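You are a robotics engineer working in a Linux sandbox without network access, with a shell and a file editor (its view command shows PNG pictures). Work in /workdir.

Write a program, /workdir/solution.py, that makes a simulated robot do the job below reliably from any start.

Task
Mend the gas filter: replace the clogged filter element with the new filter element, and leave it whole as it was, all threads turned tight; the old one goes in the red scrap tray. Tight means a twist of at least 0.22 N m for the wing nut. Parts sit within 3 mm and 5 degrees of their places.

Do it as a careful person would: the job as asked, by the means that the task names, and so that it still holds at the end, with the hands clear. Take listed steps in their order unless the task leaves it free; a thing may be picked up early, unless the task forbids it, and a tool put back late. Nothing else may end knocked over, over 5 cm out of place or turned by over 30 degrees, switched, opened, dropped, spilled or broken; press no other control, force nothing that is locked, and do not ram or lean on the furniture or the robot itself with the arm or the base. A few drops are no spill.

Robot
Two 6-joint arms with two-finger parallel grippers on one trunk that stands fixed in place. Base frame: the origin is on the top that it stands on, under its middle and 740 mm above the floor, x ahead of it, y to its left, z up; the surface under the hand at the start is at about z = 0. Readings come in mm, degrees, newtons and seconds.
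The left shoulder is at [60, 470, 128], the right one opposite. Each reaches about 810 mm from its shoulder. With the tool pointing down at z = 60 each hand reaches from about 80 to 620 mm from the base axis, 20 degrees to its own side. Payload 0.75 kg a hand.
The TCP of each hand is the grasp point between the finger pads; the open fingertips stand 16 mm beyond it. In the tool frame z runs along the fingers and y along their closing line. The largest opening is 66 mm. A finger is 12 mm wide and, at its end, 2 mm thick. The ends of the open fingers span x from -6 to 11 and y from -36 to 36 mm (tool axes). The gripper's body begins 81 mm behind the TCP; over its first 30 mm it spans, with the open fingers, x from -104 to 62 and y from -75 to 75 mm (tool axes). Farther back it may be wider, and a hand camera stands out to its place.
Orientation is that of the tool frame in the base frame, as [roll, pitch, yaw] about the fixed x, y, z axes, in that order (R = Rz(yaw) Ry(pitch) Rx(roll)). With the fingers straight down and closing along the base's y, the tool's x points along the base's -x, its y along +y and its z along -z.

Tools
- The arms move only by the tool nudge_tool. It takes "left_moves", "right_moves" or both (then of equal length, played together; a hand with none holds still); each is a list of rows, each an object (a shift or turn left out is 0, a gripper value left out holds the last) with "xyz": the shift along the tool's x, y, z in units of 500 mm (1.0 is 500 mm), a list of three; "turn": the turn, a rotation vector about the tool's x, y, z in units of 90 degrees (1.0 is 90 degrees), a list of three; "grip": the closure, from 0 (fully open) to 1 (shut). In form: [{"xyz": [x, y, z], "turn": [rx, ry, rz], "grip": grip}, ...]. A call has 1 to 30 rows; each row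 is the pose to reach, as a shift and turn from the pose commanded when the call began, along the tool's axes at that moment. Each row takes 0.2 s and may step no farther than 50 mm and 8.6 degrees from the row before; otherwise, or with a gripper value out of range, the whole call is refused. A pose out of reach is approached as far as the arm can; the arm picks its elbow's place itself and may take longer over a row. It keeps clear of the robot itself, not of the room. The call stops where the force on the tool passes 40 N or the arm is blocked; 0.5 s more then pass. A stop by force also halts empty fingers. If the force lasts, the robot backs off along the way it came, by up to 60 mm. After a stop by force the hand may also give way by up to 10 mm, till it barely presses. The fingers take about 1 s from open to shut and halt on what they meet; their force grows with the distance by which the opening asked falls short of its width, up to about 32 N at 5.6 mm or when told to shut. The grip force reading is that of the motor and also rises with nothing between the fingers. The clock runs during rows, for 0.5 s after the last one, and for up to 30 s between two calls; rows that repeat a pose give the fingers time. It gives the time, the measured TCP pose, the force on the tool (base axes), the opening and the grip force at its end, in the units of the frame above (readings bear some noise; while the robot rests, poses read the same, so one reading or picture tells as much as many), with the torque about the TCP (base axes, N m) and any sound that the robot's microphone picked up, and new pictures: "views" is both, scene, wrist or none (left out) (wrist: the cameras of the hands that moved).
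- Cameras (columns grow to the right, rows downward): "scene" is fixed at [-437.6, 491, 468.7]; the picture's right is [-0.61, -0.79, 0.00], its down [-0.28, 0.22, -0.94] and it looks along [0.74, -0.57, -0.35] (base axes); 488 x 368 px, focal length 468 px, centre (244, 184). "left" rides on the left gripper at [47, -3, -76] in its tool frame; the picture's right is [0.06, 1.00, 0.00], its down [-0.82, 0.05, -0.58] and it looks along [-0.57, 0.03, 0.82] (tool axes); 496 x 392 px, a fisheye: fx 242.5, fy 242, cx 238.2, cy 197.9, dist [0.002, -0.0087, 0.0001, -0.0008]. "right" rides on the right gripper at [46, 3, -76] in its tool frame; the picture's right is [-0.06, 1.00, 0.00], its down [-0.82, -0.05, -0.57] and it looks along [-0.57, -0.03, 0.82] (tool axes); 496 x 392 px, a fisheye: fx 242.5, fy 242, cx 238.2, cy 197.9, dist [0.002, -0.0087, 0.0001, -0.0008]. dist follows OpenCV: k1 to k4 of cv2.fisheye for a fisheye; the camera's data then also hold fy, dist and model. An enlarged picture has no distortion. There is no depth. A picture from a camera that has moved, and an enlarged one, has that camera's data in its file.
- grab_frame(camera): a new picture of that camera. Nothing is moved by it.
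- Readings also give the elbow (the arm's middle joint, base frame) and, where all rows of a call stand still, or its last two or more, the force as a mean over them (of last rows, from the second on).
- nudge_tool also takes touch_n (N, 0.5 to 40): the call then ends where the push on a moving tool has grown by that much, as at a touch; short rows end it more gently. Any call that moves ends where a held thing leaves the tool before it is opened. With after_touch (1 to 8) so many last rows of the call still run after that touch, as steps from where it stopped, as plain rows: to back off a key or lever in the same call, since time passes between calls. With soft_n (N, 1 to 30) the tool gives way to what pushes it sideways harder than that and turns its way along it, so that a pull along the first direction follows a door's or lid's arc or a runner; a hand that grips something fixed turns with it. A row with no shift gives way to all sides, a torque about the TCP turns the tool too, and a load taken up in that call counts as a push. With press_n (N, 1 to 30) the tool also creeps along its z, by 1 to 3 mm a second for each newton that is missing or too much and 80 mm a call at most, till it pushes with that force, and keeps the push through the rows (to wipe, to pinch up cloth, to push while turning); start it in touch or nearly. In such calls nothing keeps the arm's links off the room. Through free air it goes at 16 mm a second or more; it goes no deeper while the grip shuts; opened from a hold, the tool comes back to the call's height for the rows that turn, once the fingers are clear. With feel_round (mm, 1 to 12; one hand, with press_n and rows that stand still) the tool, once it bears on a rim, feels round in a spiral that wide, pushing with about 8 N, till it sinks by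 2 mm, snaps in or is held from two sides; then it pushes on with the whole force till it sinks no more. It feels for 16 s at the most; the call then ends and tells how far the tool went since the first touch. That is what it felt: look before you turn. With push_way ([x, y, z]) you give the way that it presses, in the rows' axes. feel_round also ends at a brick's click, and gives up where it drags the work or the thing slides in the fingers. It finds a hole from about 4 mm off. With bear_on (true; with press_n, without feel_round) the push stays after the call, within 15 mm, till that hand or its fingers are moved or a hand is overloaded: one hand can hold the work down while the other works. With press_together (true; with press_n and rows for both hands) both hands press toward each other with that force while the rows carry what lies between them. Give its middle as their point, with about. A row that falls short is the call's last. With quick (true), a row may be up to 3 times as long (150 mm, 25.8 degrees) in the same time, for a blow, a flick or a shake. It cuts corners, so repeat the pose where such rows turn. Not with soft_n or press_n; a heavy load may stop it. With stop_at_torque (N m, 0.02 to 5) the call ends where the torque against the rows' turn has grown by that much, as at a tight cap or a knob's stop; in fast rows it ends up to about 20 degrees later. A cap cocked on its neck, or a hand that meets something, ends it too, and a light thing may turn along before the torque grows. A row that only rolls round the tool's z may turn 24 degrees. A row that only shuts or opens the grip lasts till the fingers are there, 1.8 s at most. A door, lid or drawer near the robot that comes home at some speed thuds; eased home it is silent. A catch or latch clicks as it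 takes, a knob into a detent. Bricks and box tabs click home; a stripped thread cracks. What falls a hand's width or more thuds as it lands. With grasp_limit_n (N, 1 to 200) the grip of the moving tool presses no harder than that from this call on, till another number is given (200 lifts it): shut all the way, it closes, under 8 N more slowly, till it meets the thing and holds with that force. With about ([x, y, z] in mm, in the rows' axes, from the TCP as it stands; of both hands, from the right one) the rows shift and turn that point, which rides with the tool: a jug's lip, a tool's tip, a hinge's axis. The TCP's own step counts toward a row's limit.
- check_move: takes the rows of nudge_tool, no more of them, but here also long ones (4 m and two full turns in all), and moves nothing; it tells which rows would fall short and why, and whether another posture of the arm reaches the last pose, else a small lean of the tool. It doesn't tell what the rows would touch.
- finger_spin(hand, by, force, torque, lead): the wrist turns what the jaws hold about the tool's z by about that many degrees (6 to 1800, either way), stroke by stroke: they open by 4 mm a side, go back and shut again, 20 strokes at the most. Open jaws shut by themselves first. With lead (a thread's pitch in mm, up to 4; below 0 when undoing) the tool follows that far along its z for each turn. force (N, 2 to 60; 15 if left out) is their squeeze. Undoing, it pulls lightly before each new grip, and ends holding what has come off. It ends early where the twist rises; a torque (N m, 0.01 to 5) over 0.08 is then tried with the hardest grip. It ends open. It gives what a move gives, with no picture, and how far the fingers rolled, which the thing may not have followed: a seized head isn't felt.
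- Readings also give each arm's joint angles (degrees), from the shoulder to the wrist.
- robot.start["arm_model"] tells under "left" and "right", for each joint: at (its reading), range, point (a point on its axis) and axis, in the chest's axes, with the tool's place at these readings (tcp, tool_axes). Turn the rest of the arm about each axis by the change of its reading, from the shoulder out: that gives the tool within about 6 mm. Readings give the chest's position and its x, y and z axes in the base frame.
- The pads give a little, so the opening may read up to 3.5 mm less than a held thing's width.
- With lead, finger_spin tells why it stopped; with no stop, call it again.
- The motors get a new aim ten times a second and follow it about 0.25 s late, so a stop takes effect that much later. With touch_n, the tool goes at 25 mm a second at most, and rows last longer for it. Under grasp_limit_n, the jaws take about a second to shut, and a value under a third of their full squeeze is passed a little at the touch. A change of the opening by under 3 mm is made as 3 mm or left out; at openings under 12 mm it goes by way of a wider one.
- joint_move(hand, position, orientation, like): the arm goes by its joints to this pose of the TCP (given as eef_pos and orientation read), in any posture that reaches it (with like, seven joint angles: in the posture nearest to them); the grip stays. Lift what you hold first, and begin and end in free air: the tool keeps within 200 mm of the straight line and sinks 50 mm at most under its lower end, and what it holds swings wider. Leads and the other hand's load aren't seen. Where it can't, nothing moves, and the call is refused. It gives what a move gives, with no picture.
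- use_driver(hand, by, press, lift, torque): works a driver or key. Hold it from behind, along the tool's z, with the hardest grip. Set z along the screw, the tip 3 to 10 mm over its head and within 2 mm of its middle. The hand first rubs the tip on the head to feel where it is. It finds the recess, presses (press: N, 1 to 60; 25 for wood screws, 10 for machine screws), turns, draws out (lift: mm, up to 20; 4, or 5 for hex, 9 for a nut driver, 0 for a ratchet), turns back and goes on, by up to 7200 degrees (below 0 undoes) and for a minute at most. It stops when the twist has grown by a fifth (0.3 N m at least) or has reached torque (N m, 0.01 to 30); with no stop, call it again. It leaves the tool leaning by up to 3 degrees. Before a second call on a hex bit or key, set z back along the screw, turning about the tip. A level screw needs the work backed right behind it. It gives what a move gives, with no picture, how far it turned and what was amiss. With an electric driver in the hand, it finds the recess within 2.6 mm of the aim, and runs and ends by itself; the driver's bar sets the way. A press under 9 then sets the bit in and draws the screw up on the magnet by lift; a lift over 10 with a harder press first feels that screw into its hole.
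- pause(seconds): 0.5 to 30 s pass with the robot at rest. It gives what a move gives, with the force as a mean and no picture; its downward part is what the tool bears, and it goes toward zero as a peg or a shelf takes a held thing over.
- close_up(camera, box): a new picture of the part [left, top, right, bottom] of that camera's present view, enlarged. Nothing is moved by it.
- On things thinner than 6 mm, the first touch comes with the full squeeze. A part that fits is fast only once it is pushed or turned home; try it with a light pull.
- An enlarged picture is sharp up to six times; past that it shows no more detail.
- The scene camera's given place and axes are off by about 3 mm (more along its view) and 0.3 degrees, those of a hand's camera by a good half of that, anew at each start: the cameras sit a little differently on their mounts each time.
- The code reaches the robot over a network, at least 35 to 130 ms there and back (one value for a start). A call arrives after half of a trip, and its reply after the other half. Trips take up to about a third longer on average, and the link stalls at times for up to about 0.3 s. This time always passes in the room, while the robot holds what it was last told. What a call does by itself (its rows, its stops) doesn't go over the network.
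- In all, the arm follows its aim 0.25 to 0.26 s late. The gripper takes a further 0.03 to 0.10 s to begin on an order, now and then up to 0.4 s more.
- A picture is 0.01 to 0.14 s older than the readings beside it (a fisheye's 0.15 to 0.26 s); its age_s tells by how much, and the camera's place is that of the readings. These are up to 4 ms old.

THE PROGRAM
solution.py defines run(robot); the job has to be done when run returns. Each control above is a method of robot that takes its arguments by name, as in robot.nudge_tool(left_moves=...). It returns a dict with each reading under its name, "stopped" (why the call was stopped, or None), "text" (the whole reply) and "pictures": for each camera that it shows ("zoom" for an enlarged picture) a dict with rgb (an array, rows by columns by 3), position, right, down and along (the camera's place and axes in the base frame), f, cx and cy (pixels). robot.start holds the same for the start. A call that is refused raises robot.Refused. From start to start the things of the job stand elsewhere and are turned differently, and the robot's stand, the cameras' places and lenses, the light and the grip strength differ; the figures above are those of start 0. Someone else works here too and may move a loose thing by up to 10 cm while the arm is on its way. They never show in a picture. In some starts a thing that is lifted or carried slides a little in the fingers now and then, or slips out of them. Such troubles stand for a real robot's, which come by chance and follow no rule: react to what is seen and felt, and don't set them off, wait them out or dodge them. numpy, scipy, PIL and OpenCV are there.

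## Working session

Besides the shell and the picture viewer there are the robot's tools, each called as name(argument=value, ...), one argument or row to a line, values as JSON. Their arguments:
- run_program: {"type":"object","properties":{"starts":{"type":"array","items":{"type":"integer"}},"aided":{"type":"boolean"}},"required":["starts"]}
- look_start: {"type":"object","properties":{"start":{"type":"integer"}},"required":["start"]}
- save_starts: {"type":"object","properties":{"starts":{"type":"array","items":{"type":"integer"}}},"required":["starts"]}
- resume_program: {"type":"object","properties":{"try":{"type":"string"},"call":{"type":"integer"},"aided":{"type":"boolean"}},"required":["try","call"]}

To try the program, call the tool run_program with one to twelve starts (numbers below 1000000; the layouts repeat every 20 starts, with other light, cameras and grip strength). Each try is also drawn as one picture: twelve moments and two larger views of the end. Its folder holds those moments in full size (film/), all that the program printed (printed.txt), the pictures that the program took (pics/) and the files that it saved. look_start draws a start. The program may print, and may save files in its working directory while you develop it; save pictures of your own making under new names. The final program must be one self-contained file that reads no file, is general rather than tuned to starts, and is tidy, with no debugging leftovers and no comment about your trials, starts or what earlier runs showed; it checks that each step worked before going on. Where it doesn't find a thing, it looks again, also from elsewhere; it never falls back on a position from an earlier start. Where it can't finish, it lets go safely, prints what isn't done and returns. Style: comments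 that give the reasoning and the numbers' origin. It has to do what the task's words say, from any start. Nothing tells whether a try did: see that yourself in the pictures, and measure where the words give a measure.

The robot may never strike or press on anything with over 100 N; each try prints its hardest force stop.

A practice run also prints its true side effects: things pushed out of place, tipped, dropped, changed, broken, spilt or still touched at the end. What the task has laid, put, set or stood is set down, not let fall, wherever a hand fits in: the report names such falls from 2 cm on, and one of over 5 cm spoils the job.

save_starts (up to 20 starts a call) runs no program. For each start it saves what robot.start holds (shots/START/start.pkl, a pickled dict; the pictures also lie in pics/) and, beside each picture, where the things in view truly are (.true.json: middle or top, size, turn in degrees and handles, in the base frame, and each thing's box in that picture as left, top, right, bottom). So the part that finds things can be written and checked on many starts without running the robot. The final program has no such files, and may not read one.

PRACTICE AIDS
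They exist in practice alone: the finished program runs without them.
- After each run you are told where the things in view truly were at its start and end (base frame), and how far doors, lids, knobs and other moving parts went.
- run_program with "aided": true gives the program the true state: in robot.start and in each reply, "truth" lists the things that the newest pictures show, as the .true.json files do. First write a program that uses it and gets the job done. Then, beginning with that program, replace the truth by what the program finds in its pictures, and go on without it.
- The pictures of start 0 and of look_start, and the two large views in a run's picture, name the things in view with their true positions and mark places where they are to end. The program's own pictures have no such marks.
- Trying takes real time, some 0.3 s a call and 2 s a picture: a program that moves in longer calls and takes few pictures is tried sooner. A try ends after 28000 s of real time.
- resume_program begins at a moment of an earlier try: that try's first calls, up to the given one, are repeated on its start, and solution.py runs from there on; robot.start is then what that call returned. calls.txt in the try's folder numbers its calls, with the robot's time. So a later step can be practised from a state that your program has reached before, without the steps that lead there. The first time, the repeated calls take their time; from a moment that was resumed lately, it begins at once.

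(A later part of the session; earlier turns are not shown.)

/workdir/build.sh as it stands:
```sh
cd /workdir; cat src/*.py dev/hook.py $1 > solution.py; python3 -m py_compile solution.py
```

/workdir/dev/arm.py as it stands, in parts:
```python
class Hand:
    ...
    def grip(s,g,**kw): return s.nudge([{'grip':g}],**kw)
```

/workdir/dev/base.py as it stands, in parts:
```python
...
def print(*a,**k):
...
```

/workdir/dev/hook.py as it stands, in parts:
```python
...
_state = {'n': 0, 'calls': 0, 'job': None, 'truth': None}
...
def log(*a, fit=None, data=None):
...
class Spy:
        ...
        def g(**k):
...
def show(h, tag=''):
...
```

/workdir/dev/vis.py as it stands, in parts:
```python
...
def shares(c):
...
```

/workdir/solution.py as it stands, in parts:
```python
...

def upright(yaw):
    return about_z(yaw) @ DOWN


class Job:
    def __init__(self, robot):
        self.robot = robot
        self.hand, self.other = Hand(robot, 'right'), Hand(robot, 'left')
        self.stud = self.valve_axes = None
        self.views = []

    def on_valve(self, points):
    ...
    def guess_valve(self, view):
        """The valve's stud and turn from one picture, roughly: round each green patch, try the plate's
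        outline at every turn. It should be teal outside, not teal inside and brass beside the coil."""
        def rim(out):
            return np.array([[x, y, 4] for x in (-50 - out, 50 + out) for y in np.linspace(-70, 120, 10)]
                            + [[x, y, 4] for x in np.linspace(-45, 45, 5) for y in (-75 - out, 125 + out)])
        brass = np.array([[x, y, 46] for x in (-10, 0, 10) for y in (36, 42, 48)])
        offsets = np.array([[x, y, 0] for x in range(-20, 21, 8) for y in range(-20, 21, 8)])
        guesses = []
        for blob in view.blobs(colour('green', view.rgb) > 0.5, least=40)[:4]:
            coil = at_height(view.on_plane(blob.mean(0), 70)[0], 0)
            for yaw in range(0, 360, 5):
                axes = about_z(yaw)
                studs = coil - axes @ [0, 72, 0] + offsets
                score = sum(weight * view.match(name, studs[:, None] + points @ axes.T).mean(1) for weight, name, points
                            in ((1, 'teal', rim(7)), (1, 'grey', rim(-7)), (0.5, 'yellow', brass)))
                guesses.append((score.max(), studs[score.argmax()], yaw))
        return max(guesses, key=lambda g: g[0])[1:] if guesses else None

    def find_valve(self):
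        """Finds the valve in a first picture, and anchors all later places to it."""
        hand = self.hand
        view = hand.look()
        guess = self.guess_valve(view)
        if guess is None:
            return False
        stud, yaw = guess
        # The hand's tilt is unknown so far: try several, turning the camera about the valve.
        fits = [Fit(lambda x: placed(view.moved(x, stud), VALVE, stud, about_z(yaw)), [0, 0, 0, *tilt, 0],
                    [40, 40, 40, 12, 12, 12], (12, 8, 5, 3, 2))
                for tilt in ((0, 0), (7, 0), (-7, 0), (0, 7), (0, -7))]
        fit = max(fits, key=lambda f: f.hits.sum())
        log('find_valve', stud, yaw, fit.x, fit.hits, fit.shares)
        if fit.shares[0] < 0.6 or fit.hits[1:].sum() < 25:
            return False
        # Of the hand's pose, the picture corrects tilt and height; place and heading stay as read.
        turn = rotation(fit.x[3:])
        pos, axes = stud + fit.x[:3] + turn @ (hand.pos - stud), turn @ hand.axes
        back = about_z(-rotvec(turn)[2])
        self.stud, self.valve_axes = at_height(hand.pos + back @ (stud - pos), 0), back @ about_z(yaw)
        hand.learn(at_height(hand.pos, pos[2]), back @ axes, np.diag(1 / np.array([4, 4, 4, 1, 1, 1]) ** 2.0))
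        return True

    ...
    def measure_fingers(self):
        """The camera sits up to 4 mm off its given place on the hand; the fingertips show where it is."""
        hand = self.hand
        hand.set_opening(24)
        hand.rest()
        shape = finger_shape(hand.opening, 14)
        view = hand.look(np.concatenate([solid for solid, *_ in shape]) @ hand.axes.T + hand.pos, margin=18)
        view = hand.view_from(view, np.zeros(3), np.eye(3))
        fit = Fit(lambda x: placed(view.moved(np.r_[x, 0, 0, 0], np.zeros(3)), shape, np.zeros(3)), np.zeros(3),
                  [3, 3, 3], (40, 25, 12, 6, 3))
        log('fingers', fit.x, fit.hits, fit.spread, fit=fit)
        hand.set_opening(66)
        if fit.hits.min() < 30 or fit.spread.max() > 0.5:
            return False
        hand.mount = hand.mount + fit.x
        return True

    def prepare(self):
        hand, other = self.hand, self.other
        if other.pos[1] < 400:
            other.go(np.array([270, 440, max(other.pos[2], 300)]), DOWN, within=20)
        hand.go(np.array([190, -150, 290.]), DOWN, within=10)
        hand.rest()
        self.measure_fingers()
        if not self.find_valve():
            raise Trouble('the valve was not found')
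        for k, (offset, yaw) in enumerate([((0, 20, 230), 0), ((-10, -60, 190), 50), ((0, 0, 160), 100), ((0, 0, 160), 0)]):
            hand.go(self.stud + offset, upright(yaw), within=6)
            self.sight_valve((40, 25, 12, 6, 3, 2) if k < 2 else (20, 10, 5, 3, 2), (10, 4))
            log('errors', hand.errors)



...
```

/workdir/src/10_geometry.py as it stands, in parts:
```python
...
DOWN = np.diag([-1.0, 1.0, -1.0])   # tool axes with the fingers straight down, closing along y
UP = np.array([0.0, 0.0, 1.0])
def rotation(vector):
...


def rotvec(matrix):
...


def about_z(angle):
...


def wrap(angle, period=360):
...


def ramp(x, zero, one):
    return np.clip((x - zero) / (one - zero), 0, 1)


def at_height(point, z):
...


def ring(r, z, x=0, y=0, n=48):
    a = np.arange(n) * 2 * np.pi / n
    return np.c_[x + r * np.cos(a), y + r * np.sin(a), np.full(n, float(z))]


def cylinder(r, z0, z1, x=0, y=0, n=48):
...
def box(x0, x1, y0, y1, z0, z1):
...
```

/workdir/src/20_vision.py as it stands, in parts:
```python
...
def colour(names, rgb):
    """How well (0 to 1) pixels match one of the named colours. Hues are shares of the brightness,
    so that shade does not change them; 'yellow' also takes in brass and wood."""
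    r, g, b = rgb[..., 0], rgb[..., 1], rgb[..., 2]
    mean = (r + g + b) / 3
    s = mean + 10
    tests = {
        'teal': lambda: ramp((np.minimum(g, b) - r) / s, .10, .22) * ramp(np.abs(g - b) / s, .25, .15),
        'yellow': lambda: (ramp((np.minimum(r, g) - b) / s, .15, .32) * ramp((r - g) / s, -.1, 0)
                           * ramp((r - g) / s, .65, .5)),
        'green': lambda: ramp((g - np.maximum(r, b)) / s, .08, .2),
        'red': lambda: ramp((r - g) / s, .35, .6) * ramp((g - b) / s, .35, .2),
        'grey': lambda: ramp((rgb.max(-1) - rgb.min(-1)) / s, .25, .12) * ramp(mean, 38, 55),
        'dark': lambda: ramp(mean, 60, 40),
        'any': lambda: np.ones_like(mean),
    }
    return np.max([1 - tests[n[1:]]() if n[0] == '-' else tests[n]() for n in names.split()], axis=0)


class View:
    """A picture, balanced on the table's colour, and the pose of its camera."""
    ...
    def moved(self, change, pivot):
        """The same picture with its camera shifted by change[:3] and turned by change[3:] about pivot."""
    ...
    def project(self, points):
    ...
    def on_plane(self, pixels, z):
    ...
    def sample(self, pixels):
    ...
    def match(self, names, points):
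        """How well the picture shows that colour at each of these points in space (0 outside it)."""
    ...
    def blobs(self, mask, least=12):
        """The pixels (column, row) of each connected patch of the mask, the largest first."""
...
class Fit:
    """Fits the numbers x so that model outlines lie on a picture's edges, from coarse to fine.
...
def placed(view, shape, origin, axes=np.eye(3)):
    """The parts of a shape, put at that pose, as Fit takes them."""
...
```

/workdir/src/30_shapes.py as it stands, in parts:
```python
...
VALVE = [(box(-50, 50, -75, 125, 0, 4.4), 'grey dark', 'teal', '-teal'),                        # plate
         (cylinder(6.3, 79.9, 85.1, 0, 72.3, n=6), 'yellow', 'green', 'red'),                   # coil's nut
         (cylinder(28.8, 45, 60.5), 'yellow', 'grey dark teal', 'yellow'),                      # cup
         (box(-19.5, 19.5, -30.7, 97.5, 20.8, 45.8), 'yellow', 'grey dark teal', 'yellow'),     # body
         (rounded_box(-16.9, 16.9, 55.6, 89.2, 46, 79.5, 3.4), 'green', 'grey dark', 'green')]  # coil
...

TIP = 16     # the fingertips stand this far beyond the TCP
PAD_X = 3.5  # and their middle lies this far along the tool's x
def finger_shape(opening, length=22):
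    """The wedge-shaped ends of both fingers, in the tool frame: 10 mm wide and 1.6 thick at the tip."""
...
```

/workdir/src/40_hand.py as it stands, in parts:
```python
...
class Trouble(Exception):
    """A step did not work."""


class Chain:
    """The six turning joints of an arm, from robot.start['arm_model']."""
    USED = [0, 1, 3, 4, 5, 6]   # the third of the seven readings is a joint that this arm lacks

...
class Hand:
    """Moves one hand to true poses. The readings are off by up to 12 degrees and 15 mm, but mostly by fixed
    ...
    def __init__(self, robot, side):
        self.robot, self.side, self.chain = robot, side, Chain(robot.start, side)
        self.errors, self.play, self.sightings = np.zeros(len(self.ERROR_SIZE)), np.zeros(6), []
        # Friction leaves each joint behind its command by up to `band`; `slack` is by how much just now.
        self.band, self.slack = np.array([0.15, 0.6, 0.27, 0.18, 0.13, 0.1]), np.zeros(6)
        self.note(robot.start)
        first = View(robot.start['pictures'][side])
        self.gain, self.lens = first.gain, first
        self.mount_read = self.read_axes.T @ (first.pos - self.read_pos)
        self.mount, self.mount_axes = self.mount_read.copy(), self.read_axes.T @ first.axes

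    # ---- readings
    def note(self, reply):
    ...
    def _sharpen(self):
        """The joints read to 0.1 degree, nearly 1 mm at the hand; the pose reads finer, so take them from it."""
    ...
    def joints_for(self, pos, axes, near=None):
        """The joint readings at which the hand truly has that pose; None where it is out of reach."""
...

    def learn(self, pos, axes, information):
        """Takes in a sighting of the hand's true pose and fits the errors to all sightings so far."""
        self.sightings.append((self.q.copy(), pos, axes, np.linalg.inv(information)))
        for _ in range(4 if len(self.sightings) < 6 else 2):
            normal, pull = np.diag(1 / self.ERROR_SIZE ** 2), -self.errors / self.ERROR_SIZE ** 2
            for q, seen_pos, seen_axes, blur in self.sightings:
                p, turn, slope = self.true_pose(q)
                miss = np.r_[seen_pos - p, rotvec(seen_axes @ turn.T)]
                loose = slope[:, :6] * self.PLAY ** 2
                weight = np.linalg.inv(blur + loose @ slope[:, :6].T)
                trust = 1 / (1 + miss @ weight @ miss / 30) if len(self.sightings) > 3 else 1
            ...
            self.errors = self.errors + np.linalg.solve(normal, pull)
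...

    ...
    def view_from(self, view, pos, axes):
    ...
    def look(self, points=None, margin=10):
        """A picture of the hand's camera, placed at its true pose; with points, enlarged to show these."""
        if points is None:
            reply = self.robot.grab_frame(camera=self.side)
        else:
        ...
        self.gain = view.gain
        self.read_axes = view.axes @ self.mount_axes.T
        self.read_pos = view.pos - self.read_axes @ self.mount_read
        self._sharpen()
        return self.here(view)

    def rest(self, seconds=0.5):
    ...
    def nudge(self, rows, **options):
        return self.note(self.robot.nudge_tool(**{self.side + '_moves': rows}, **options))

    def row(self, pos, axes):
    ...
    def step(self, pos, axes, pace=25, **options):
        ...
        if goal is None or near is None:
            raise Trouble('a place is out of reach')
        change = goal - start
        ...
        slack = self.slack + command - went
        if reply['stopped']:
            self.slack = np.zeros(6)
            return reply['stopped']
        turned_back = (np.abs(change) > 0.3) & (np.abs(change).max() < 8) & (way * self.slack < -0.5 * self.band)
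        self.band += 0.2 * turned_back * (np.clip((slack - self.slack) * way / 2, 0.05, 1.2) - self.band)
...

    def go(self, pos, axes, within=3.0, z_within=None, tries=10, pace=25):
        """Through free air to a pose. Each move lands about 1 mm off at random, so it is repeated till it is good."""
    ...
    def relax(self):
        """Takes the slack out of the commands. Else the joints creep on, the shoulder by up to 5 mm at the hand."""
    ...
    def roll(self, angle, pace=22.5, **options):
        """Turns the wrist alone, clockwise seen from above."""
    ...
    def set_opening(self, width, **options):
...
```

View /tmp/m.png

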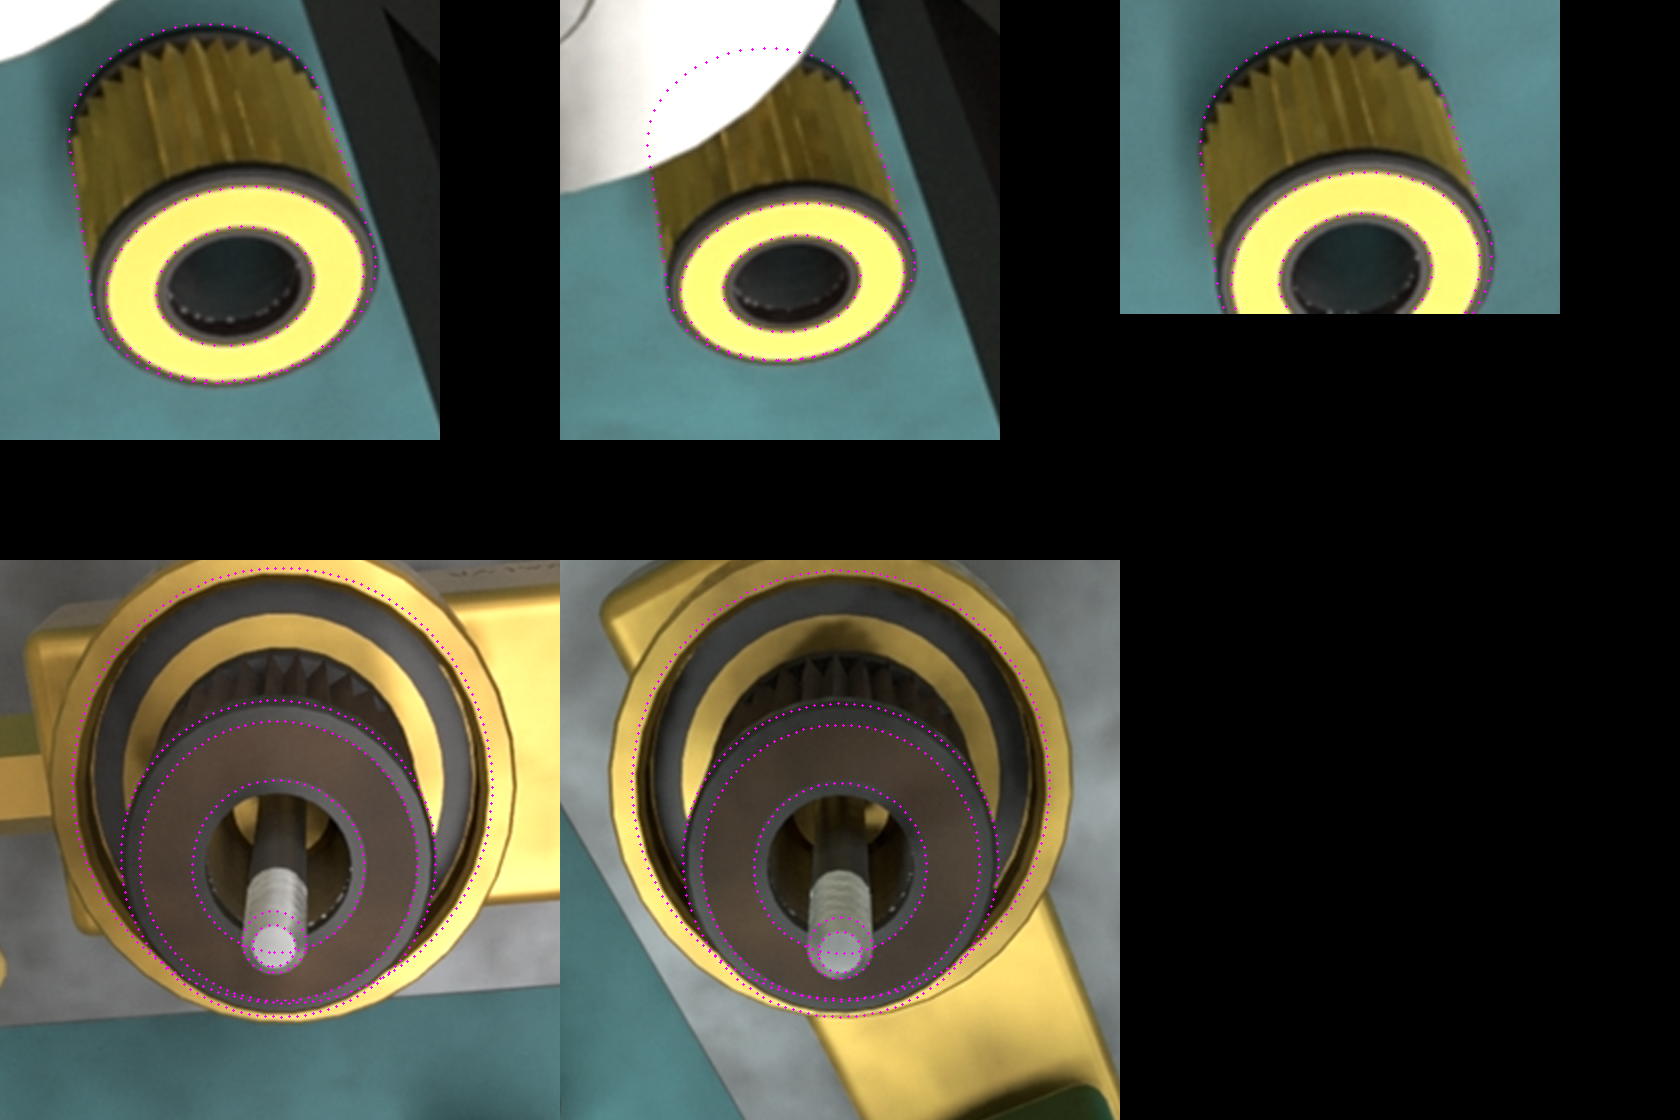

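```bash
cd /workdir && python3 - <<'EOF'
p='src/20_vision.py';s=open(p).read()
s=s.replace("""        'dark': lambda: ramp(mean, 60, 40),
""","""        'brown': lambda: ramp((r - b) / s, .08, .18) * ramp((r - g) / s, .55, .4) * ramp(mean, 125, 100),
        'dark': lambda: ramp(mean, 60, 40),
""")
open(p,'w').write(s)
p='src/40_hand.py';s=open(p).read()
s=s.replace('''    """A step did not work."""
''','''    """A step did not work."""


class Lost(Trouble):
    """The fingers no longer hold what they held."""
''')
s=s.replace("""        self.mount_read = self.read_axes.T @ (first.pos - self.read_pos)
        self.mount, self.mount_axes = self.mount_read.copy(), self.read_axes.T @ first.axes
""","""        self.mount, self.mount_axes = self.read_axes.T @ (first.pos - self.read_pos), self.read_axes.T @ first.axes
""")
s=s.replace('''enlarged to show these."""
''','''enlarged to show these."""
        self.rest()   # a picture is up to 0.26 s older than the readings
''')
s=s.replace("""        self.read_axes = view.axes @ self.mount_axes.T
        self.read_pos = view.pos - self.read_axes @ self.mount_read
        self._sharpen()
""","")
s=s.replace("""        return self.note(self.robot.nudge_tool(**{self.side + '_moves': rows}, **options))
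""","""        reply = self.note(self.robot.nudge_tool(**{self.side + '_moves': rows}, **options))
        if reply['stopped']:   # the robot then takes the measured pose as its command
            self.slack = np.zeros(6)
            if 'left the tool' in reply['stopped']:
                raise Lost('a part slipped out of the fingers')
        return reply
""")
s=s.replace("""        if reply['stopped']:
            self.slack = np.zeros(6)
            return reply['stopped']
        turned_back""","""        if reply['stopped']:
            return reply['stopped']
        turned_back""")
s=s.replace("""    def learn(self, pos""","""    def reaches(self, pos, axes):
        \"\"\"Whether the arm gets there with the elbow still bent (it spans 606 mm to the wrist, which is
        200 mm behind the TCP) and the joints clear of their limits.\"\"\"
        out = pos - 200 * axes[:, 2] - self.chain.points[1]
        if np.linalg.norm(out) > 596:
            return False
        heading = np.degrees(np.arctan2(out[1], out[0]))
        q = self.joints_for(pos, axes, np.array([heading, 15, 70, 0, 90, wrap(heading - yaw_of(axes))]))
        return q is not None and (q > self.chain.limits[:, 0] + 3).all() and (q < self.chain.limits[:, 1] - 3).all()

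    def learn(self, pos""")
open(p,'w').write(s)
p='src/10_geometry.py';s=open(p).read()
s=s.replace('''def ramp(''','''def upright(yaw):
    """Tool axes with the fingers straight down, turned counter-clockwise by yaw."""
    return about_z(yaw) @ DOWN


def yaw_of(axes):
    """The yaw of a hand that points down. It runs from -120 to 240, as the right wrist does ahead of the robot."""
    return 60 + wrap(np.degrees(np.arctan2(-axes[1, 0], -axes[0, 0])) - 60)


def ramp(''')
s=s.replace('''def ring(''','''def apart(a, b):
    """Distance as seen from above."""
    return np.linalg.norm((np.asarray(a) - b)[..., :2], axis=-1)


def ring(''')
open(p,'w').write(s)
p='src/30_shapes.py';s=open(p).read()
s=s.replace('''TIP = 16 ''','''CUP_FLOOR, BOWL_TOP, NUT_SEAT, STUD_TOP = 54, 100, 102.7, 109   # heights over the table
PEG_FOOT, PEG_TOP = 21, 25                                      # the same on the washer's stand

TIP = 16 ''')
s=s.rstrip()+'''


class Thing:
    """How a thing looks and is held, and where it was last seen. Its origin is the middle of its foot.
    marks: rings (colour, radius, height) that pick it out in a wide picture; shape: its outlines, for Fit;
    width: the opening that it is held with; tips: how far over its foot the fingertips go."""

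    def __init__(self, name, radius, height, marks, shape, width=0, tips=0, squeeze=0):
        self.name, self.radius, self.height, self.marks, self.shape = name, radius, height, marks, shape
        self.width, self.tips, self.squeeze = width, tips, squeeze
        self.place, self.yaw = None, 0.0
        self.on_stud = False
        self.grip = None   # while it is held: its origin and axes in the tool frame


def element(name, face):
    return Thing(name, 17, 32, [(face, 12.3, 32), ('-' + face, 3, 32), ('teal', 30, 32)],
                 [(ring(15.15, 32), face, '-' + face, 'yellow'), (ring(9.3, 32), '-' + face, face, '-yellow'),
                  (cylinder(16.8, 0, 31), '-teal', 'teal', '-teal')], width=33.1, tips=15, squeeze=15)


def wing_nut():
    """Its steel sides mirror the table, so only the faces that look upward are used. The wings lie along x."""
    return Thing('wing nut', 18, 19, [('grey', 5.2, 9), ('teal dark', 1, 9), ('teal', 12, 9)],
                 [(np.r_[ring(7.5, 8.2), ring(6.7, 9)], 'grey', 'teal dark', '-teal'),
                  (ring(3.3, 9), 'teal dark', '-teal', 'any')]
                 + [(box(side * 10.9, side * 16.8, -1.4, 1.4, 19.2, 19.2), '-teal', 'any', 'any') for side in (-1, 1)],
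                 width=13.0, tips=2.5, squeeze=200)


def fibre_washer():
    return Thing('washer', 11, 2.5, [('red', 7.5, 2.5), ('-red', 15, 2.5), ('-red', 1, 2.5)],
                 [(cylinder(10.95, 0, 2.4), 'red', '-red', 'red')], width=21.1, tips=-2, squeeze=18)


def filter_bowl():
    return Thing('bowl', 24, 46, [('grey', 18, 39), ('grey', 11, 39), ('teal', 31, 39)],
                 [(np.r_[ring(24.05, 38.3), ring(23.4, 39)], 'grey', 'teal dark', '-teal'),
                  (ring(3.45, 46), 'teal dark', '-teal', 'any')], width=47.1, tips=20, squeeze=28)


def washer_stand():
    return Thing('washer stand', 35, 25, [('yellow', 19, 12), ('teal', 43, 6)],
                 [(box(-25, 25, -25, 25, 0, 11.7), 'yellow', 'teal', '-teal')])


def scrap_tray():
    return Thing('scrap tray', 85, 30, [('red', 25, 4), ('red', 45, 15), ('-red', 100, 15)],
                 [(box(-70, 70, -55, 55, 2, 30), 'red', '-red', 'red')])


'''
open(p,'w').write(s)
EOF
cat > src/45_room.py <<'EOF'
# ---------------------------------------------------------------- free room

class Room:
    """Where the table is bare, on a 5 mm grid, and how high things may stand elsewhere."""
    CELL = 5

    def __init__(self):
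        x, y = np.arange(-120, 640, self.CELL), np.arange(-600, 380, self.CELL)
        self.points = np.stack([*np.meshgrid(x, y, indexing='ij'), np.zeros((len(x), len(y)))], -1)
        self.bare = np.zeros(self.points.shape[:2], bool)

    def take_in(self, view):
        self.bare |= view.match('teal', self.points) > 0.5

    def heights(self, columns):
        """columns: (middle, radius, height) of what is known. Whatever else hides the table is taken to rise
        by 2 mm for each mm inward, as the leaflet does (it leans back by 27 degrees)."""
        known = np.max([(apart(self.points, middle) < radius) * height for middle, radius, height in columns], axis=0)
        depth = ndimage.distance_transform_edt(~self.bare & (known == 0)) * self.CELL
        return np.maximum(known, np.where(depth > self.CELL, 2 * depth + 10, 0))

    def at(self, grid, points):
        index = np.round((points[..., :2] - self.points[0, 0, :2]) / self.CELL).astype(int)
        return grid[tuple(np.moveaxis(np.clip(index, 0, np.array(grid.shape) - 1), -1, 0))]


def hand_points(opening):
    """Points on the underside of the hand, in the tool frame: both fingers, the body and the camera."""
    fingers = [[x, side * (opening / 2 + 2 + 0.5 * up), TIP - up]
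               for up in (0, 20, 40, 70) for side in (-1, 1) for x in (-6 - 0.2 * up, 11 + 0.2 * up)]
    body = [[x, y, -81] for x in np.linspace(-104, 62, 7) for y in np.linspace(-75, 75, 7)]
    return np.array(fingers + body + [[x, y, -66] for x in (35, 75) for y in (-22, 22)], float)


EOF
cat > src/50_job.py <<'EOF'
# ---------------------------------------------------------------- the job

TRAVEL = 135   # the fingertips cross the table at this height, and a held part with its foot no lower than 125
FLAT = 22.5    # the nut's hub sits firmest in the jaws with the wings this far off the tool's x
NUT_X = 2.5    # where the hub is held along the tool's x


class Job:
    def __init__(self, robot):
        self.robot = robot
        self.hand, self.other = Hand(robot, 'right'), Hand(robot, 'left')
        self.stud = self.valve_axes = None
        self.room = Room()
        self.nut, self.washer, self.bowl = wing_nut(), fibre_washer(), filter_bowl()
        self.old, self.new = element('clogged element', 'brown'), element('new element', 'yellow')
        self.stand, self.tray = washer_stand(), scrap_tray()
        self.things = [self.nut, self.washer, self.bowl, self.old, self.new, self.stand, self.tray]
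        self.held = None

    # ---- the valve, and the hand's true pose

    def on_valve(self, points):
        return np.asarray(points, float) @ self.valve_axes.T + self.stud

    def guess_valve(self, view):
        """The valve's stud and turn from one picture, roughly: round each green patch, try the plate's
        outline at every turn. It should be teal outside, not teal inside and brass beside the coil."""
        def rim(out):
            return np.array([[x, y, 4] for x in (-50 - out, 50 + out) for y in np.linspace(-70, 120, 10)]
                            + [[x, y, 4] for x in np.linspace(-45, 45, 5) for y in (-75 - out, 125 + out)])
        brass = np.array([[x, y, 46] for x in (-10, 0, 10) for y in (36, 42, 48)])
        offsets = np.array([[x, y, 0] for x in range(-20, 21, 8) for y in range(-20, 21, 8)])
        guesses = []
        for blob in view.blobs(colour('green', view.rgb) > 0.5, least=40)[:4]:
            coil = at_height(view.on_plane(blob.mean(0), 70)[0], 0)
            for yaw in range(0, 360, 5):
                axes = about_z(yaw)
                studs = coil - axes @ [0, 72, 0] + offsets
                score = sum(weight * view.match(name, studs[:, None] + points @ axes.T).mean(1) for weight, name, points
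                            in ((1, 'teal', rim(7)), (1, 'grey', rim(-7)), (0.5, 'yellow', brass)))
                guesses.append((score.max(), studs[score.argmax()], yaw))
        return max(guesses, key=lambda g: g[0])[1:] if guesses else None

    def find_valve(self):
        """Finds the valve in a first picture, and anchors all later places to it."""
        hand = self.hand
        view = hand.look()
        guess = self.guess_valve(view)
        if guess is None:
            return False
        stud, yaw = guess
        # The hand's tilt is unknown so far: try several, turning the camera about the valve.
        fits = [Fit(lambda x: placed(view.moved(x, stud), VALVE, stud, about_z(yaw)), [0, 0, 0, *tilt, 0],
                    [40, 40, 40, 12, 12, 12], (12, 8, 5, 3, 2))
                for tilt in ((0, 0), (7, 0), (-7, 0), (0, 7), (0, -7))]
        fit = max(fits, key=lambda f: f.hits.sum())
        log('find_valve', stud, yaw, fit.x, fit.hits, fit.shares, fit=fit)
        if fit.shares[0] < 0.6 or fit.hits[1:].sum() < 25:
            return False
        # Of the hand's pose, the picture corrects tilt and height; place and heading stay as read.
        turn = rotation(fit.x[3:])
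        pos, axes = stud + fit.x[:3] + turn @ (hand.pos - stud), turn @ hand.axes
        back = about_z(-rotvec(turn)[2])
        self.stud, self.valve_axes = at_height(hand.pos + back @ (stud - pos), 0), back @ about_z(yaw)
        hand.learn(at_height(hand.pos, pos[2]), back @ axes, np.diag(1 / np.array([4, 4, 4, 1, 1, 1]) ** 2.0))
        return True

    def sight_valve(self, reaches=(8, 4, 3, 2), sigma=(3, 1.5)):
        """Measures the hand's pose against the valve and learns from it. Returns by how many mm it was off,
        or None if the valve's outline was not seen."""
        hand = self.hand
        view = hand.look(self.on_valve(np.r_[VALVE[0][0], [[0, 0, 110]]]))
        pivot = hand.pos
        fit = Fit(lambda x: placed(view.moved(x, pivot), VALVE, self.stud, self.valve_axes), np.zeros(6),
                  np.repeat(sigma, 3), reaches)
        log('sight', fit.x, fit.hits, fit.spread, fit=fit)
        if fit.hits[0] < 50 or fit.hits.sum() < 90:
            return None
        hand.learn(pivot + fit.x[:3], rotation(fit.x[3:]) @ hand.axes, fit.information)
        return np.linalg.norm(fit.x[:3])

    def measure_fingers(self):
        """The camera sits up to 4 mm off its given place on the hand; the fingertips show where it is."""
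        hand = self.hand
        shape = finger_shape(hand.opening, 14)
        view = hand.look(np.concatenate([solid for solid, *_ in shape]) @ hand.axes.T + hand.pos, margin=18)
        view = hand.view_from(view, np.zeros(3), np.eye(3))
        fit = Fit(lambda x: placed(view.moved(np.r_[x, 0, 0, 0], np.zeros(3)), shape, np.zeros(3)), np.zeros(3),
                  [3, 3, 3], (40, 25, 12, 6, 3))
        log('fingers', fit.x, fit.hits, fit.spread, fit=fit)
        if fit.hits.min() < 30 or fit.spread.max() > 0.5:
            return False
        hand.mount = hand.mount + fit.x
        return True

    def prepare(self):
        """Clears the left hand away, finds the valve and learns how far the right arm's readings are off."""
        hand, other = self.hand, self.other
        if other.pos[1] < 400:
            other.go(np.array([270, 440, max(other.pos[2], 300)]), DOWN, within=20)
        hand.set_opening(24)
        for x, y, yaw in ((220, -300, -30), (220, -300, -70), (260, -360, -30), (190, -150, 150), (200, -200, 0)):
            hand.go(np.array([x, y, 295.]), upright(yaw), within=10)
            if self.measure_fingers():   # it needs bare table behind the fingers
                break
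        else:
            raise Trouble('the fingertips were not seen')
        hand.set_opening(66)
        for x, y in ((190, -150), (230, -110), (150, -100), (260, -200), (150, -220)):
            hand.go(np.array([x, y, 295.]), DOWN, within=10)
            if self.find_valve():
                break
        else:
            raise Trouble('the valve was not found')
        good = 0
        for offset, yaw in (((0, 0, 215), 0), ((-10, -60, 175), 50), ((0, 0, 145), 100), ((0, -30, 160), -60),
                            ((0, 0, 145), 0), ((-20, -40, 170), 20), ((0, 0, 145), 60), ((0, 0, 145), 0)):
            self.move_to(*self.pose(self.on_valve(offset), yaw), within=6)
            off = self.sight_valve((40, 25, 12, 6, 3, 2) if good < 2 else (20, 10, 5, 3, 2), (10, 4))
            good += off is not None
            log('errors', hand.errors)
            if good >= 5 and off is not None and off < 2:
                break
        else:
            raise Trouble('the arm could not be measured against the valve')
        for thing, z in ((self.old, CUP_FLOOR), (self.bowl, CUP_FLOOR), (self.washer, BOWL_TOP), (self.nut, NUT_SEAT)):
            thing.place, thing.on_stud = at_height(self.stud, z), True

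    # ---- getting about

    def pose(self, point, yaw, offset=(PAD_X, 0, TIP)):
        """The hand's pose that brings `offset` (in the tool frame) to that point: upright, or leaning
        outward just enough to reach it."""
        out = at_height(point - self.hand.chain.points[0], 0)
        for lean in range(0, 50, 2):
            axes = rotation(lean * np.cross(out / np.linalg.norm(out), UP)) @ upright(yaw)
            if self.hand.reaches(point - axes @ offset, axes):
                return point - axes @ offset, axes
        raise Trouble('a place is out of reach')

    def move_to(self, pos, axes, **options):
        """Straight to a pose. A turn of the wrist goes in halves, so that it never takes the way past its stop."""
        hand = self.hand
        turn = yaw_of(axes) - yaw_of(hand.axes)
        if abs(turn) > 150:
            hand.step(hand.pos, hand.axes @ about_z(-turn / 2))
        hand.go(pos, axes, **options)

    def travel(self, point, yaw):
        """Up, across at a height that clears the valve, and no lower; ends over the point."""
        hand = self.hand
        offset = self.held.grip[0] if self.held else np.array([PAD_X, 0, TIP])
        now = hand.pos + hand.axes @ offset
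        height = max(TRAVEL - 10 * bool(self.held), point[2])
        if now[2] < height - 6:
            self.move_to(*self.pose(at_height(now, height), yaw_of(hand.axes), offset), within=5)
        self.move_to(*self.pose(at_height(point, height), yaw, offset))

    def columns(self, but=()):
        """What is known to stand on the table: valve, the robot's mast and right arm, and the loose things."""
        fixed = [(self.on_valve([x, y, 0]), 38, 5) for x in (-22, 22) for y in range(-50, 101, 25)]
        fixed += [(self.on_valve([0, y, 0]), radius, height) for y, radius, height in
                  ((-50, 20, 46), (0, 30, 62), (0, 25, 110), (36, 25, 46), (72, 26, 86), (110, 20, 46))]
        fixed += [(np.zeros(3), 55, 70), (np.zeros(3), 40, 400), (self.hand.chain.points[0], 75, 400)]
        return fixed + [(t.place, t.radius + 4, t.place[2] + t.height) for t in self.things
                        if t.place is not None and t not in but and t is not self.held]

    def best_yaw(self, point, opening, yaws, but=()):
        """Of these yaws, the first that keeps the hand 20 mm clear of all else; failing that, the clearest."""
        heights = self.room.heights(self.columns(but))
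        clear = np.full(len(yaws), -1000.0)
        for k, yaw in enumerate(yaws):
            try:
                pos, axes = self.pose(point, yaw)
            except Trouble:
                continue
            points = hand_points(opening) @ axes.T + pos
            clear[k] = next((margin for margin in range(20, 0, -5) if (
                self.room.at(ndimage.maximum_filter(heights, 2 * margin // Room.CELL + 1), points)
                <= np.maximum(points[:, 2] - margin / 2, 0)).all()), (points[:, 2] - self.room.at(heights, points)).min() - 50)
        log('best_yaw', yaws[int(clear.argmax())], clear)
        return yaws[int(clear.argmax())]

    YAWS = [0, 20, -20, 45, -45, 70, -70, 90, 110, 135, 160, 180]

    # ---- finding things

    def spot(self, view, thing, z):
        """The likeliest places of a thing in a wide picture, by the colours of its rings, the best first."""
        step = max(2, thing.marks[0][1] / 3.5)
        grid = np.mgrid[-60:560:step, -520:340:step, z:z + 1].reshape(3, -1).T
        name, radius, height = thing.marks[0]
        grid = grid[view.match(name, grid[:, None] + ring(radius, height, n=2)).max(1) > 0.5]
        if not len(grid):
            return []
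        score = np.prod([view.match(name, grid[:, None] + ring(radius, height, n=12)).mean(1)
                         for name, radius, height in thing.marks], axis=0)
        found = []
        while score.max() > 0.3 and len(found) < 3:
            found.append(grid[score.argmax()])
            log('  spot', thing.name, found[-1], score.max())
            score[apart(grid, found[-1]) < thing.radius + 10] = 0
        return found

    def wing_angle(self, view, place):
        """The turn of the nut at which its wings' long upper edges lie on the strongest edges of the picture."""
        edge = np.array([[side * r, 0, np.interp(r, [5, 10.9, 17], [9, 19.2, 19.2])]
                         for side in (-1, 1) for r in np.arange(7, 16.6, 0.8)])
        angles = np.arange(0, 180, 1.5)
        across = np.array([[0, y, 0] for y in (-2.2, -1.0, 1.0, 2.2)])
        points = np.einsum('aij,pkj->apki', rotation(np.outer(angles, UP)), edge[:, None] + across) + place
        rgb = view.sample(view.project(points.reshape(-1, 3))).reshape(points.shape)
        contrast = np.linalg.norm(rgb[:, :, [0, 3]] - rgb[:, :, [1, 2]], axis=-1)
        score = np.minimum(contrast, 40).mean(axis=(1, 2))
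        log('  wings', angles[score.argmax()], score.max(), np.max(score[np.abs(wrap(angles - angles[score.argmax()], 180)) > 20]))
        return angles[score.argmax()]

    def measure(self, thing, guess, sigma=6):
        """Fits the thing's outline in an enlarged picture; if it is there, that is its place from now on."""
        view = self.hand.look(guess + cylinder(thing.radius + 12, 0, thing.height))
        scale = view.f[0] / np.linalg.norm(guess - view.pos)   # pixels a mm
        reaches = [max(2, int(mm * scale)) for mm in (0.7 * sigma, 0.4 * sigma, 1.2, 0.6)] + [2]

        def fit_from(start, shape):
            return Fit(lambda x: placed(view, shape, x[:3], about_z(x[3])), start, [sigma, sigma, 1.2, 20], reaches)
        if thing is self.nut:
            place = fit_from([*guess, 0], thing.shape[:2]).x[:3]
            reaches = reaches[2:]
            starts = [[*place, self.wing_angle(view, place)]]
        else:
            starts = [[*guess, thing.yaw + turn] for turn in
                      {self.stand: (0, 30, 60), self.tray: range(0, 180, 30)}.get(thing, (0,))]
        fit = max((fit_from(start, thing.shape) for start in starts), key=lambda f: f.hits.sum())
        log('measure ' + thing.name, fit.x, fit.x[:3] - guess, fit.hits, fit.shares, fit.spread, fit=fit, data=keep_data(view, guess))
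        if fit.shares[0] < 0.5 or fit.hits.sum() < 25 or abs(fit.x[2] - guess[2]) > 5:
            return False
        thing.place, thing.yaw = fit.x[:3], fit.x[3]
        return True

    def look_for(self, thing, view):
        levels = (PEG_FOOT, 0) if thing is self.washer else (0,)
        return any(self.measure(thing, guess) for z in levels for guess in self.spot(view, thing, z))

    def survey(self, wanted):
        """Looks over the table from several high places, till all the wanted things are found."""
        wanted = list(wanted)
        for k, (x, y, z, yaw) in enumerate(((170, -40, 240, 0), (290, -130, 270, 0), (190, -260, 270, 0),
                                            (170, -150, 240, 150), (200, 0, 220, 90), (300, -300, 270, -40),
                                            (170, -300, 200, 150), (330, -60, 200, 60))):
            self.travel(np.array([x, y, z], float), yaw)
            view = self.hand.look()
            self.room.take_in(view)
            log('survey', k, data=keep_data(view))
            wanted = [thing for thing in wanted if not self.look_for(thing, view)]
            if not wanted and (k >= 3 or self.surveyed):
                self.surveyed = True
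                return
        raise Trouble('not found: ' + ', '.join(thing.name for thing in wanted))

    surveyed = False

    def find(self, thing):
        """Ends over the thing with its place freshly measured; someone may have moved it."""
        for _ in range(3):
            before = thing.place
            self.travel(at_height(before, 0), 0)
            view = self.hand.look()
            self.room.take_in(view)
            if not (self.measure(thing, before) or self.look_for(thing, view)):
                self.survey([thing])
            if apart(thing.place, before) < 25:
                return
        raise Trouble('the %s does not stay in its place' % thing.name)

    # ---- holding things

    def foot(self):
        return self.hand.pos + self.hand.axes @ self.held.grip[0]

    def pose_of_held(self, foot, yaw):
        """The hand's pose at which the held thing stands upright with its foot there."""
        origin, axes = self.held.grip
        own_up = axes[:, 2]
        hand_axes = upright(yaw) @ rotation(np.degrees(np.cross(own_up, -UP)))
        return foot - hand_axes @ origin, hand_axes

    def close_on(self, thing):
        hand = self.hand
        hand.relax()
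        hand.set_opening(0, grasp_limit_n=thing.squeeze)
        show(hand, '  shut on ' + thing.name)
        if abs(hand.opening - thing.width - 0.3) > 1.5:
            hand.set_opening(min(66, thing.width + 26))
            return False
        origin = hand.axes.T @ (thing.place - hand.pos)
        thing.grip = (origin * [1, 0, 1], hand.axes.T @ about_z(thing.yaw))   # the jaws centre it
        self.held = thing
        return True

    def check_grip(self, reaches=(20, 10, 5, 3, 2)):
        """Measures how the held thing lies in the fingers; it may have slid."""
        hand, thing = self.hand, self.held
        origin, axes = thing.grip
        view = hand.look((cylinder(thing.radius + 6, -3, thing.height) @ axes.T + origin) @ hand.axes.T + hand.pos)
        if abs(hand.opening - thing.width) > 5:
            raise Lost('the %s slipped out of the fingers' % thing.name)
        view = hand.view_from(view, np.zeros(3), np.eye(3))
        top = thing.height * 0.5 * axes[:, 2]

        def pose(x):
            turn = rotation(x[3:])
            return origin + top + x[:3] - turn @ top, turn @ axes
        fit = Fit(lambda x: placed(view, thing.shape, *pose(x)), np.zeros(6), [2, 1, 1, 0.3, 1, 5], reaches)
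        log('grip ' + thing.name, fit.x, 'origin', pose(fit.x)[0], fit.hits, fit.shares, fit.spread, fit=fit, data=keep_data(view, thing.grip))
        if fit.hits.sum() < 30:
            return False
        thing.grip = pose(fit.x)
        return True

    def let_go(self):
        hand, thing = self.hand, self.held
        thing.place = self.foot()
        thing.yaw = np.degrees(np.arctan2(*(hand.axes @ thing.grip[1])[1::-1, 0]))
        self.held = thing.grip = None
        hand.set_opening(min(66, thing.width + 20))
        hand.go(hand.pos - hand.axes[:, 2] * (thing.height - thing.tips + 14), hand.axes, pace=8)

    def take(self, thing):
        """Picks a thing up, from the stud or from wherever it now stands."""
        hand = self.hand
        opening = min(66, thing.width + 26)
        for _ in range(4):
            if thing.on_stud:
                yaw = self.valve_yaw()
                self.travel(self.stud, yaw)
                self.sight_valve()
            else:
                hand.set_opening(66)
                self.find(thing)
                yaws = self.YAWS
                if thing is self.nut:
                    yaws = sorted((y for y in wrap(thing.yaw - FLAT, 180) + np.array([0, 180]) if y < 200), key=abs)
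                yaw = self.best_yaw(thing.place + UP * thing.tips, opening, yaws, but=[thing, self.stand])
                self.travel(thing.place, yaw)
                self.move_to(*self.pose(thing.place + UP * (thing.height + 12), yaw), within=2)
                before = thing.place
                if not self.measure(thing, before, 3) or apart(thing.place, before) > 10:
                    continue
            hand.set_opening(opening)
            offset = (NUT_X if thing is self.nut else PAD_X, 0, TIP)
            if thing.on_stud:
                self.move_to(*self.pose(thing.place + UP * (thing.height + 6), yaw, offset), within=1.5)
            tips = at_height(thing.place, max(thing.place[2] + thing.tips, 0.5))
            self.move_to(*self.pose(tips, yaw, offset), within=1.2, pace=8)
            if not self.close_on(thing):
                continue
            clear = STUD_TOP + 8 if thing.on_stud else thing.place[2] + 15
            thing.on_stud = False
            while self.foot()[2] < clear - 3:   # in short steps, each set right sideways: it slides up a stud
                hand.step(hand.pos + at_height(thing.place, min(clear, self.foot()[2] + 15)) - self.foot(), upright(yaw), pace=5)
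            self.check_grip()
            return
        raise Trouble('the %s could not be picked up' % thing.name)

    def valve_yaw(self):
        return wrap(rotvec(self.valve_axes)[2], 180)

    def set_down(self, foot, yaw, pose=None):
        """Lowers the held thing till it stands at that place, and lets go."""
        hand = self.hand
        pos, axes = pose or self.pose_of_held(foot, yaw)
        self.move_to(pos + UP * 5, axes, within=2, pace=15)
        hand.nudge([{}] * 6, press_n=4, push_way=list(hand.axes.T @ -UP))
        hand.slack = np.zeros(6)
        show(hand, '  set down, foot %s' % self.foot())
        self.let_go()

    def park(self):
        """Stands the held thing on bare table near the valve, well away from all else."""
        thing, room = self.held, self.room
        for _ in range(4):
            free = ndimage.distance_transform_edt(room.heights(self.columns()) == 0) * Room.CELL
            reach = apart(room.points, self.hand.chain.points[0])
            score = np.minimum(free, 80) - 0.1 * apart(room.points, self.stud) - 1000 * ((reach < 230) | (reach > 520))
            place = room.points[np.unravel_index(score.argmax(), score.shape)]
            log('park', thing.name, place, room.at(free, place))
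            self.travel(place, 0)
            near = apart(room.points, place) < 36
            if self.hand.look().match('teal', room.points[near]).mean() > 0.9:
                break
            room.bare[near] = False   # something has been put there meanwhile
        else:
            raise Trouble('no bare place was found for the ' + thing.name)
        yaw = self.best_yaw(place + UP * thing.tips, 66, self.YAWS)
        self.travel(place, yaw)
        self.check_grip()
        self.set_down(place, yaw)
        if not self.measure(thing, at_height(thing.place, 0), 3):
            log('not seen after parking')

    def lower_over(self, axis, yaw, top, seat):
        """Lowers the held thing over a pin at `axis`, till its foot is at `seat`. Its hole meets the pin
        with the foot at `top`. Returns whether it went on."""
        hand = self.hand
        pos, axes = self.pose_of_held(at_height(axis, top + 3), yaw)
        hand.go(pos, axes, within=1.5, pace=8)
        hand.go(pos, axes, within=0.6, z_within=1.5, tries=5, pace=8)
        log('  over pin', self.foot() - at_height(axis, top))
        wanted = self.foot()[2]
        for k in range(12):
            stride = min(2.5, wanted - (top - 4))
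            wanted -= stride
            wiggle = (about_z(135 * k) @ [0.25 * (k - 2), 0, 0]) if stride < 0.1 else 0
            hand.step(at_height(pos + wiggle, hand.pos[2] - stride), axes, pace=2)
            log('  lower', k, self.foot() - at_height(axis, top), 'F', hand.force, 'w', hand.opening)
            if self.foot()[2] < top - 2.5:
                break
        else:
            hand.go(at_height(pos, pos[2] + 6), axes, pace=8)
            return False
        while wanted > seat - 1.4:
            stride = min(8, wanted - seat + 1.5)
            wanted -= stride
            hand.step(at_height(pos, hand.pos[2] - stride), axes, pace=3)
            log('  on', self.foot() - at_height(axis, seat), 'F', hand.force, 'w', hand.opening)
        return True

    def onto_stand(self):
        self.find(self.stand)
        yaw = self.best_yaw(self.stand.place + UP * PEG_FOOT, 48, self.YAWS, but=[self.stand])
        self.travel(self.stand.place, yaw)
        for _ in range(4):
            self.move_to(*self.pose_of_held(self.stand.place + UP * 45 - upright(yaw)[:, 0] * 18, yaw))
            self.check_grip()
            if not self.measure(self.stand, self.stand.place, 3):
                self.find(self.stand)
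                continue
            z = self.stand.place[2]
            if self.lower_over(self.stand.place, yaw, z + PEG_TOP, z + PEG_FOOT):
                self.let_go()
                self.measure(self.washer, self.stand.place + UP * PEG_FOOT, 3)
                return
        raise Trouble('the washer would not go onto its stand')

    def scrap(self):
        self.find(self.tray)
        foot = at_height(self.tray.place, 4)
        yaw = self.best_yaw(foot + UP * self.old.tips, 54, self.YAWS, but=[self.tray])
        self.travel(foot, yaw)
        pos, axes = self.pose(foot, yaw, self.old.grip[0])
        lean = np.arccos(-axes[2, 2])
        log('scrap', foot, np.degrees(lean))
        self.set_down(foot, yaw, (pos + UP * self.old.radius * np.sin(lean), axes))
        log('in tray', data=keep_data(self.hand.look(foot + cylinder(50, 0, 32)), foot))

    def onto_stud(self):
        thing, yaw = self.held, self.valve_yaw()
        top, seat = {self.new: (STUD_TOP, CUP_FLOOR), self.bowl: (STUD_TOP - 36, CUP_FLOOR),
                     self.washer: (STUD_TOP, BOWL_TOP)}[thing]
        self.travel(self.stud, yaw)
        for _ in range(4):
            self.move_to(*self.pose_of_held(at_height(self.stud, STUD_TOP + 8), yaw), within=1.5)
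            self.sight_valve()
            self.check_grip((8, 4, 3, 2))
            if self.lower_over(self.stud, yaw, top, seat):
                self.let_go()
                thing.place, thing.on_stud = at_height(self.stud, seat), True
                self.sight_valve()
                log('placed ' + thing.name, data=keep_data(self.hand.look(thing.place + cylinder(32, 0, thing.height)), thing.place))
                return
        raise Trouble('the %s would not go onto the stud' % thing.name)

    # ---- the wing nut

    def grip_nut(self, yaw):
        """Takes the nut on the stud by its hub, with the hand at that yaw."""
        hand, nut = self.hand, self.nut
        tips = at_height(self.stud, max(nut.place[2] + 2, 105))
        hand.go(*self.pose(tips, yaw, (NUT_X, 0, TIP)), within=1.2, z_within=1.4, pace=8)
        return self.close_on(nut)

    def pull_nut(self):
        """Pulls the held nut lightly upward, and tells whether it came."""
        hand = self.hand
        before = hand.pos[2]
        hand.nudge([{}] * 8, press_n=4, push_way=[0, 0, -1])
        hand.slack = np.zeros(6)
        show(hand, '  pulled %.1f' % (hand.pos[2] - before))
        return hand.pos[2] > before + 5

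    def unscrew(self):
        hand, nut = self.hand, self.nut
        self.travel(self.stud, self.valve_yaw())
        self.sight_valve()
        view = hand.look(nut.place + cylinder(22, 0, 20))
        nut.yaw = self.wing_angle(view, nut.place)
        log('nut', nut.yaw, data=keep_data(view, nut.place))
        yaw = hand.q[0] - 80 + wrap(nut.yaw + FLAT - (hand.q[0] - 80), 180) - 0
        yaw -= 180 * (hand.q[0] - yaw < 0)
        self.travel(self.stud, yaw)
        self.sight_valve()
        hand.set_opening(50)
        for stroke in range(20):
            if not self.grip_nut(yaw):
                raise Trouble('the wing nut could not be gripped')
            extra = min(60, hand.q[5] - 10) if stroke == 11 else 0
            hand.roll(-180 - extra, about=[NUT_X, 0, 0])
            show(hand, '  rolled')
            nut.place = nut.place + UP * 0.5
            if stroke >= 10 and self.pull_nut():
                nut.on_stud = False
                hand.go(hand.pos + UP * 10, hand.axes)
                return
            if extra:
                hand.roll(extra, about=[NUT_X, 0, 0])
            self.held = None
            hand.set_opening(50)
            hand.roll(180)
            if stroke % 4 == 0:
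                log('nut', stroke, data=keep_data(hand.look(nut.place + cylinder(22, 0, 20)), nut.place))
        raise Trouble('the wing nut does not come off')

    def screw_on(self):
        hand, nut = self.hand, self.nut
        self.travel(self.stud, 0)
        yaw = hand.q[0] + 130
        self.travel(self.stud, yaw)
        self.move_to(*self.pose_of_held(at_height(self.stud, STUD_TOP + 8), yaw), within=1.5)
        self.sight_valve()
        self.check_grip((8, 4, 3, 2))
        pos, axes = self.pose_of_held(at_height(self.stud, STUD_TOP + 2), yaw)
        hand.go(pos, axes, within=0.6, z_within=1.5, pace=8)
        log('  over stud', self.foot() - at_height(self.stud, STUD_TOP))
        hand.nudge([{}] * 5, press_n=4)
        log('  pressed', self.foot() - at_height(self.stud, STUD_TOP), hand.force, hand.torque)
        peek(self)
        about = [*nut.grip[0][:2], 0]
        for k in range(3):
            hand.roll(95, pace=16, about=about, press_n=4)
            log('  turned', self.foot() - at_height(self.stud, STUD_TOP), hand.force, hand.torque)
            peek(self)
        hand.slack = np.zeros(6)
        if self.pull_nut():
            raise Trouble('no thread')
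        yaw = yaw_of(hand.axes) + 180
        nut.place = at_height(self.stud, STUD_TOP - 0.8)
        for stroke in range(16):
            self.held = None
            hand.set_opening(50)
            hand.roll(yaw_of(hand.axes) - yaw)
            if not self.grip_nut(yaw):
                raise Trouble('the wing nut could not be gripped')
            stopped = hand.roll(180, pace=22.5 if stroke < 8 else 8, about=[NUT_X, 0, 0], stop_at_torque=0.12)
            show(hand, '  rolled')
            peek(self)
            nut.place = nut.place - UP * 0.5
            if stopped:
                break
        for k in range(14):
            hand.roll(3)
            hand.rest(1)
            show(hand, '  tighter')
            if k % 2: peek(self)
            if abs(hand.torque[2]) > 0.45:
                break
        self.let_go()

    def mend(self):
        self.prepare()
        self.survey([self.new, self.stand, self.tray])
        self.unscrew()
        self.park()
        for thing, deliver in ((self.washer, self.onto_stand), (self.bowl, self.park), (self.old, self.scrap),
                               (self.new, self.onto_stud), (self.bowl, self.onto_stud), (self.washer, self.onto_stud),
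                               (self.nut, self.screw_on)):
            log('=====', thing.name, deliver.__name__)
            self.take(thing)
            deliver()
            peek(self)
        self.travel(self.stud + [0, -60, 200], 0)

EOF
cat >> dev/hook.py <<'EOF'
def keep_data(view, extra=None):
    j = _state['job']
    return dict(view=view.__dict__, extra=extra, pos=j.hand.pos, axes=j.hand.axes, opening=j.hand.opening, stud=j.stud, valve_axes=j.valve_axes, truth=dict(j.robot.truth))
def peek(job, thing=None):
    if not job.robot.truth: return
    P = job.hand.read_pos + job.hand.read_axes @ [0, 0, 20]
    v = View(job.robot.start['pictures']['scene']); u = np.clip(v.project(P)[0], 45, v.size - 45)
    r = job.robot.close_up(camera='scene', box=[int(u[0] - 40), int(u[1] - 30), int(u[0] + 40), int(u[1] + 30)])
    job.robot.grab_frame(camera='right')
    for t in job.robot.truth.values():
        key = (t.get('centre'), t['yaw'], t.get('tilt'))
        if _state.get(t['name']) != key: log('      truth', t['name'], t.get('centre'), 'yaw', t['yaw'], 'tilt', t.get('tilt'), t.get('foot_top_z'))
        _state[t['name']] = key
EOF
cat > dev/main.py <<'EOF'
def run(robot):
    robot=Spy(robot)
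    job=Job(robot);_state['job']=job
    try:
        job.mend()
        print('done')
    except Exception as e:
        import traceback
        log(traceback.format_exc());print('FAILED',repr(e)[:200])
        peek(job)
EOF
sh build.sh dev/main.py
```

```text
(no output)
```

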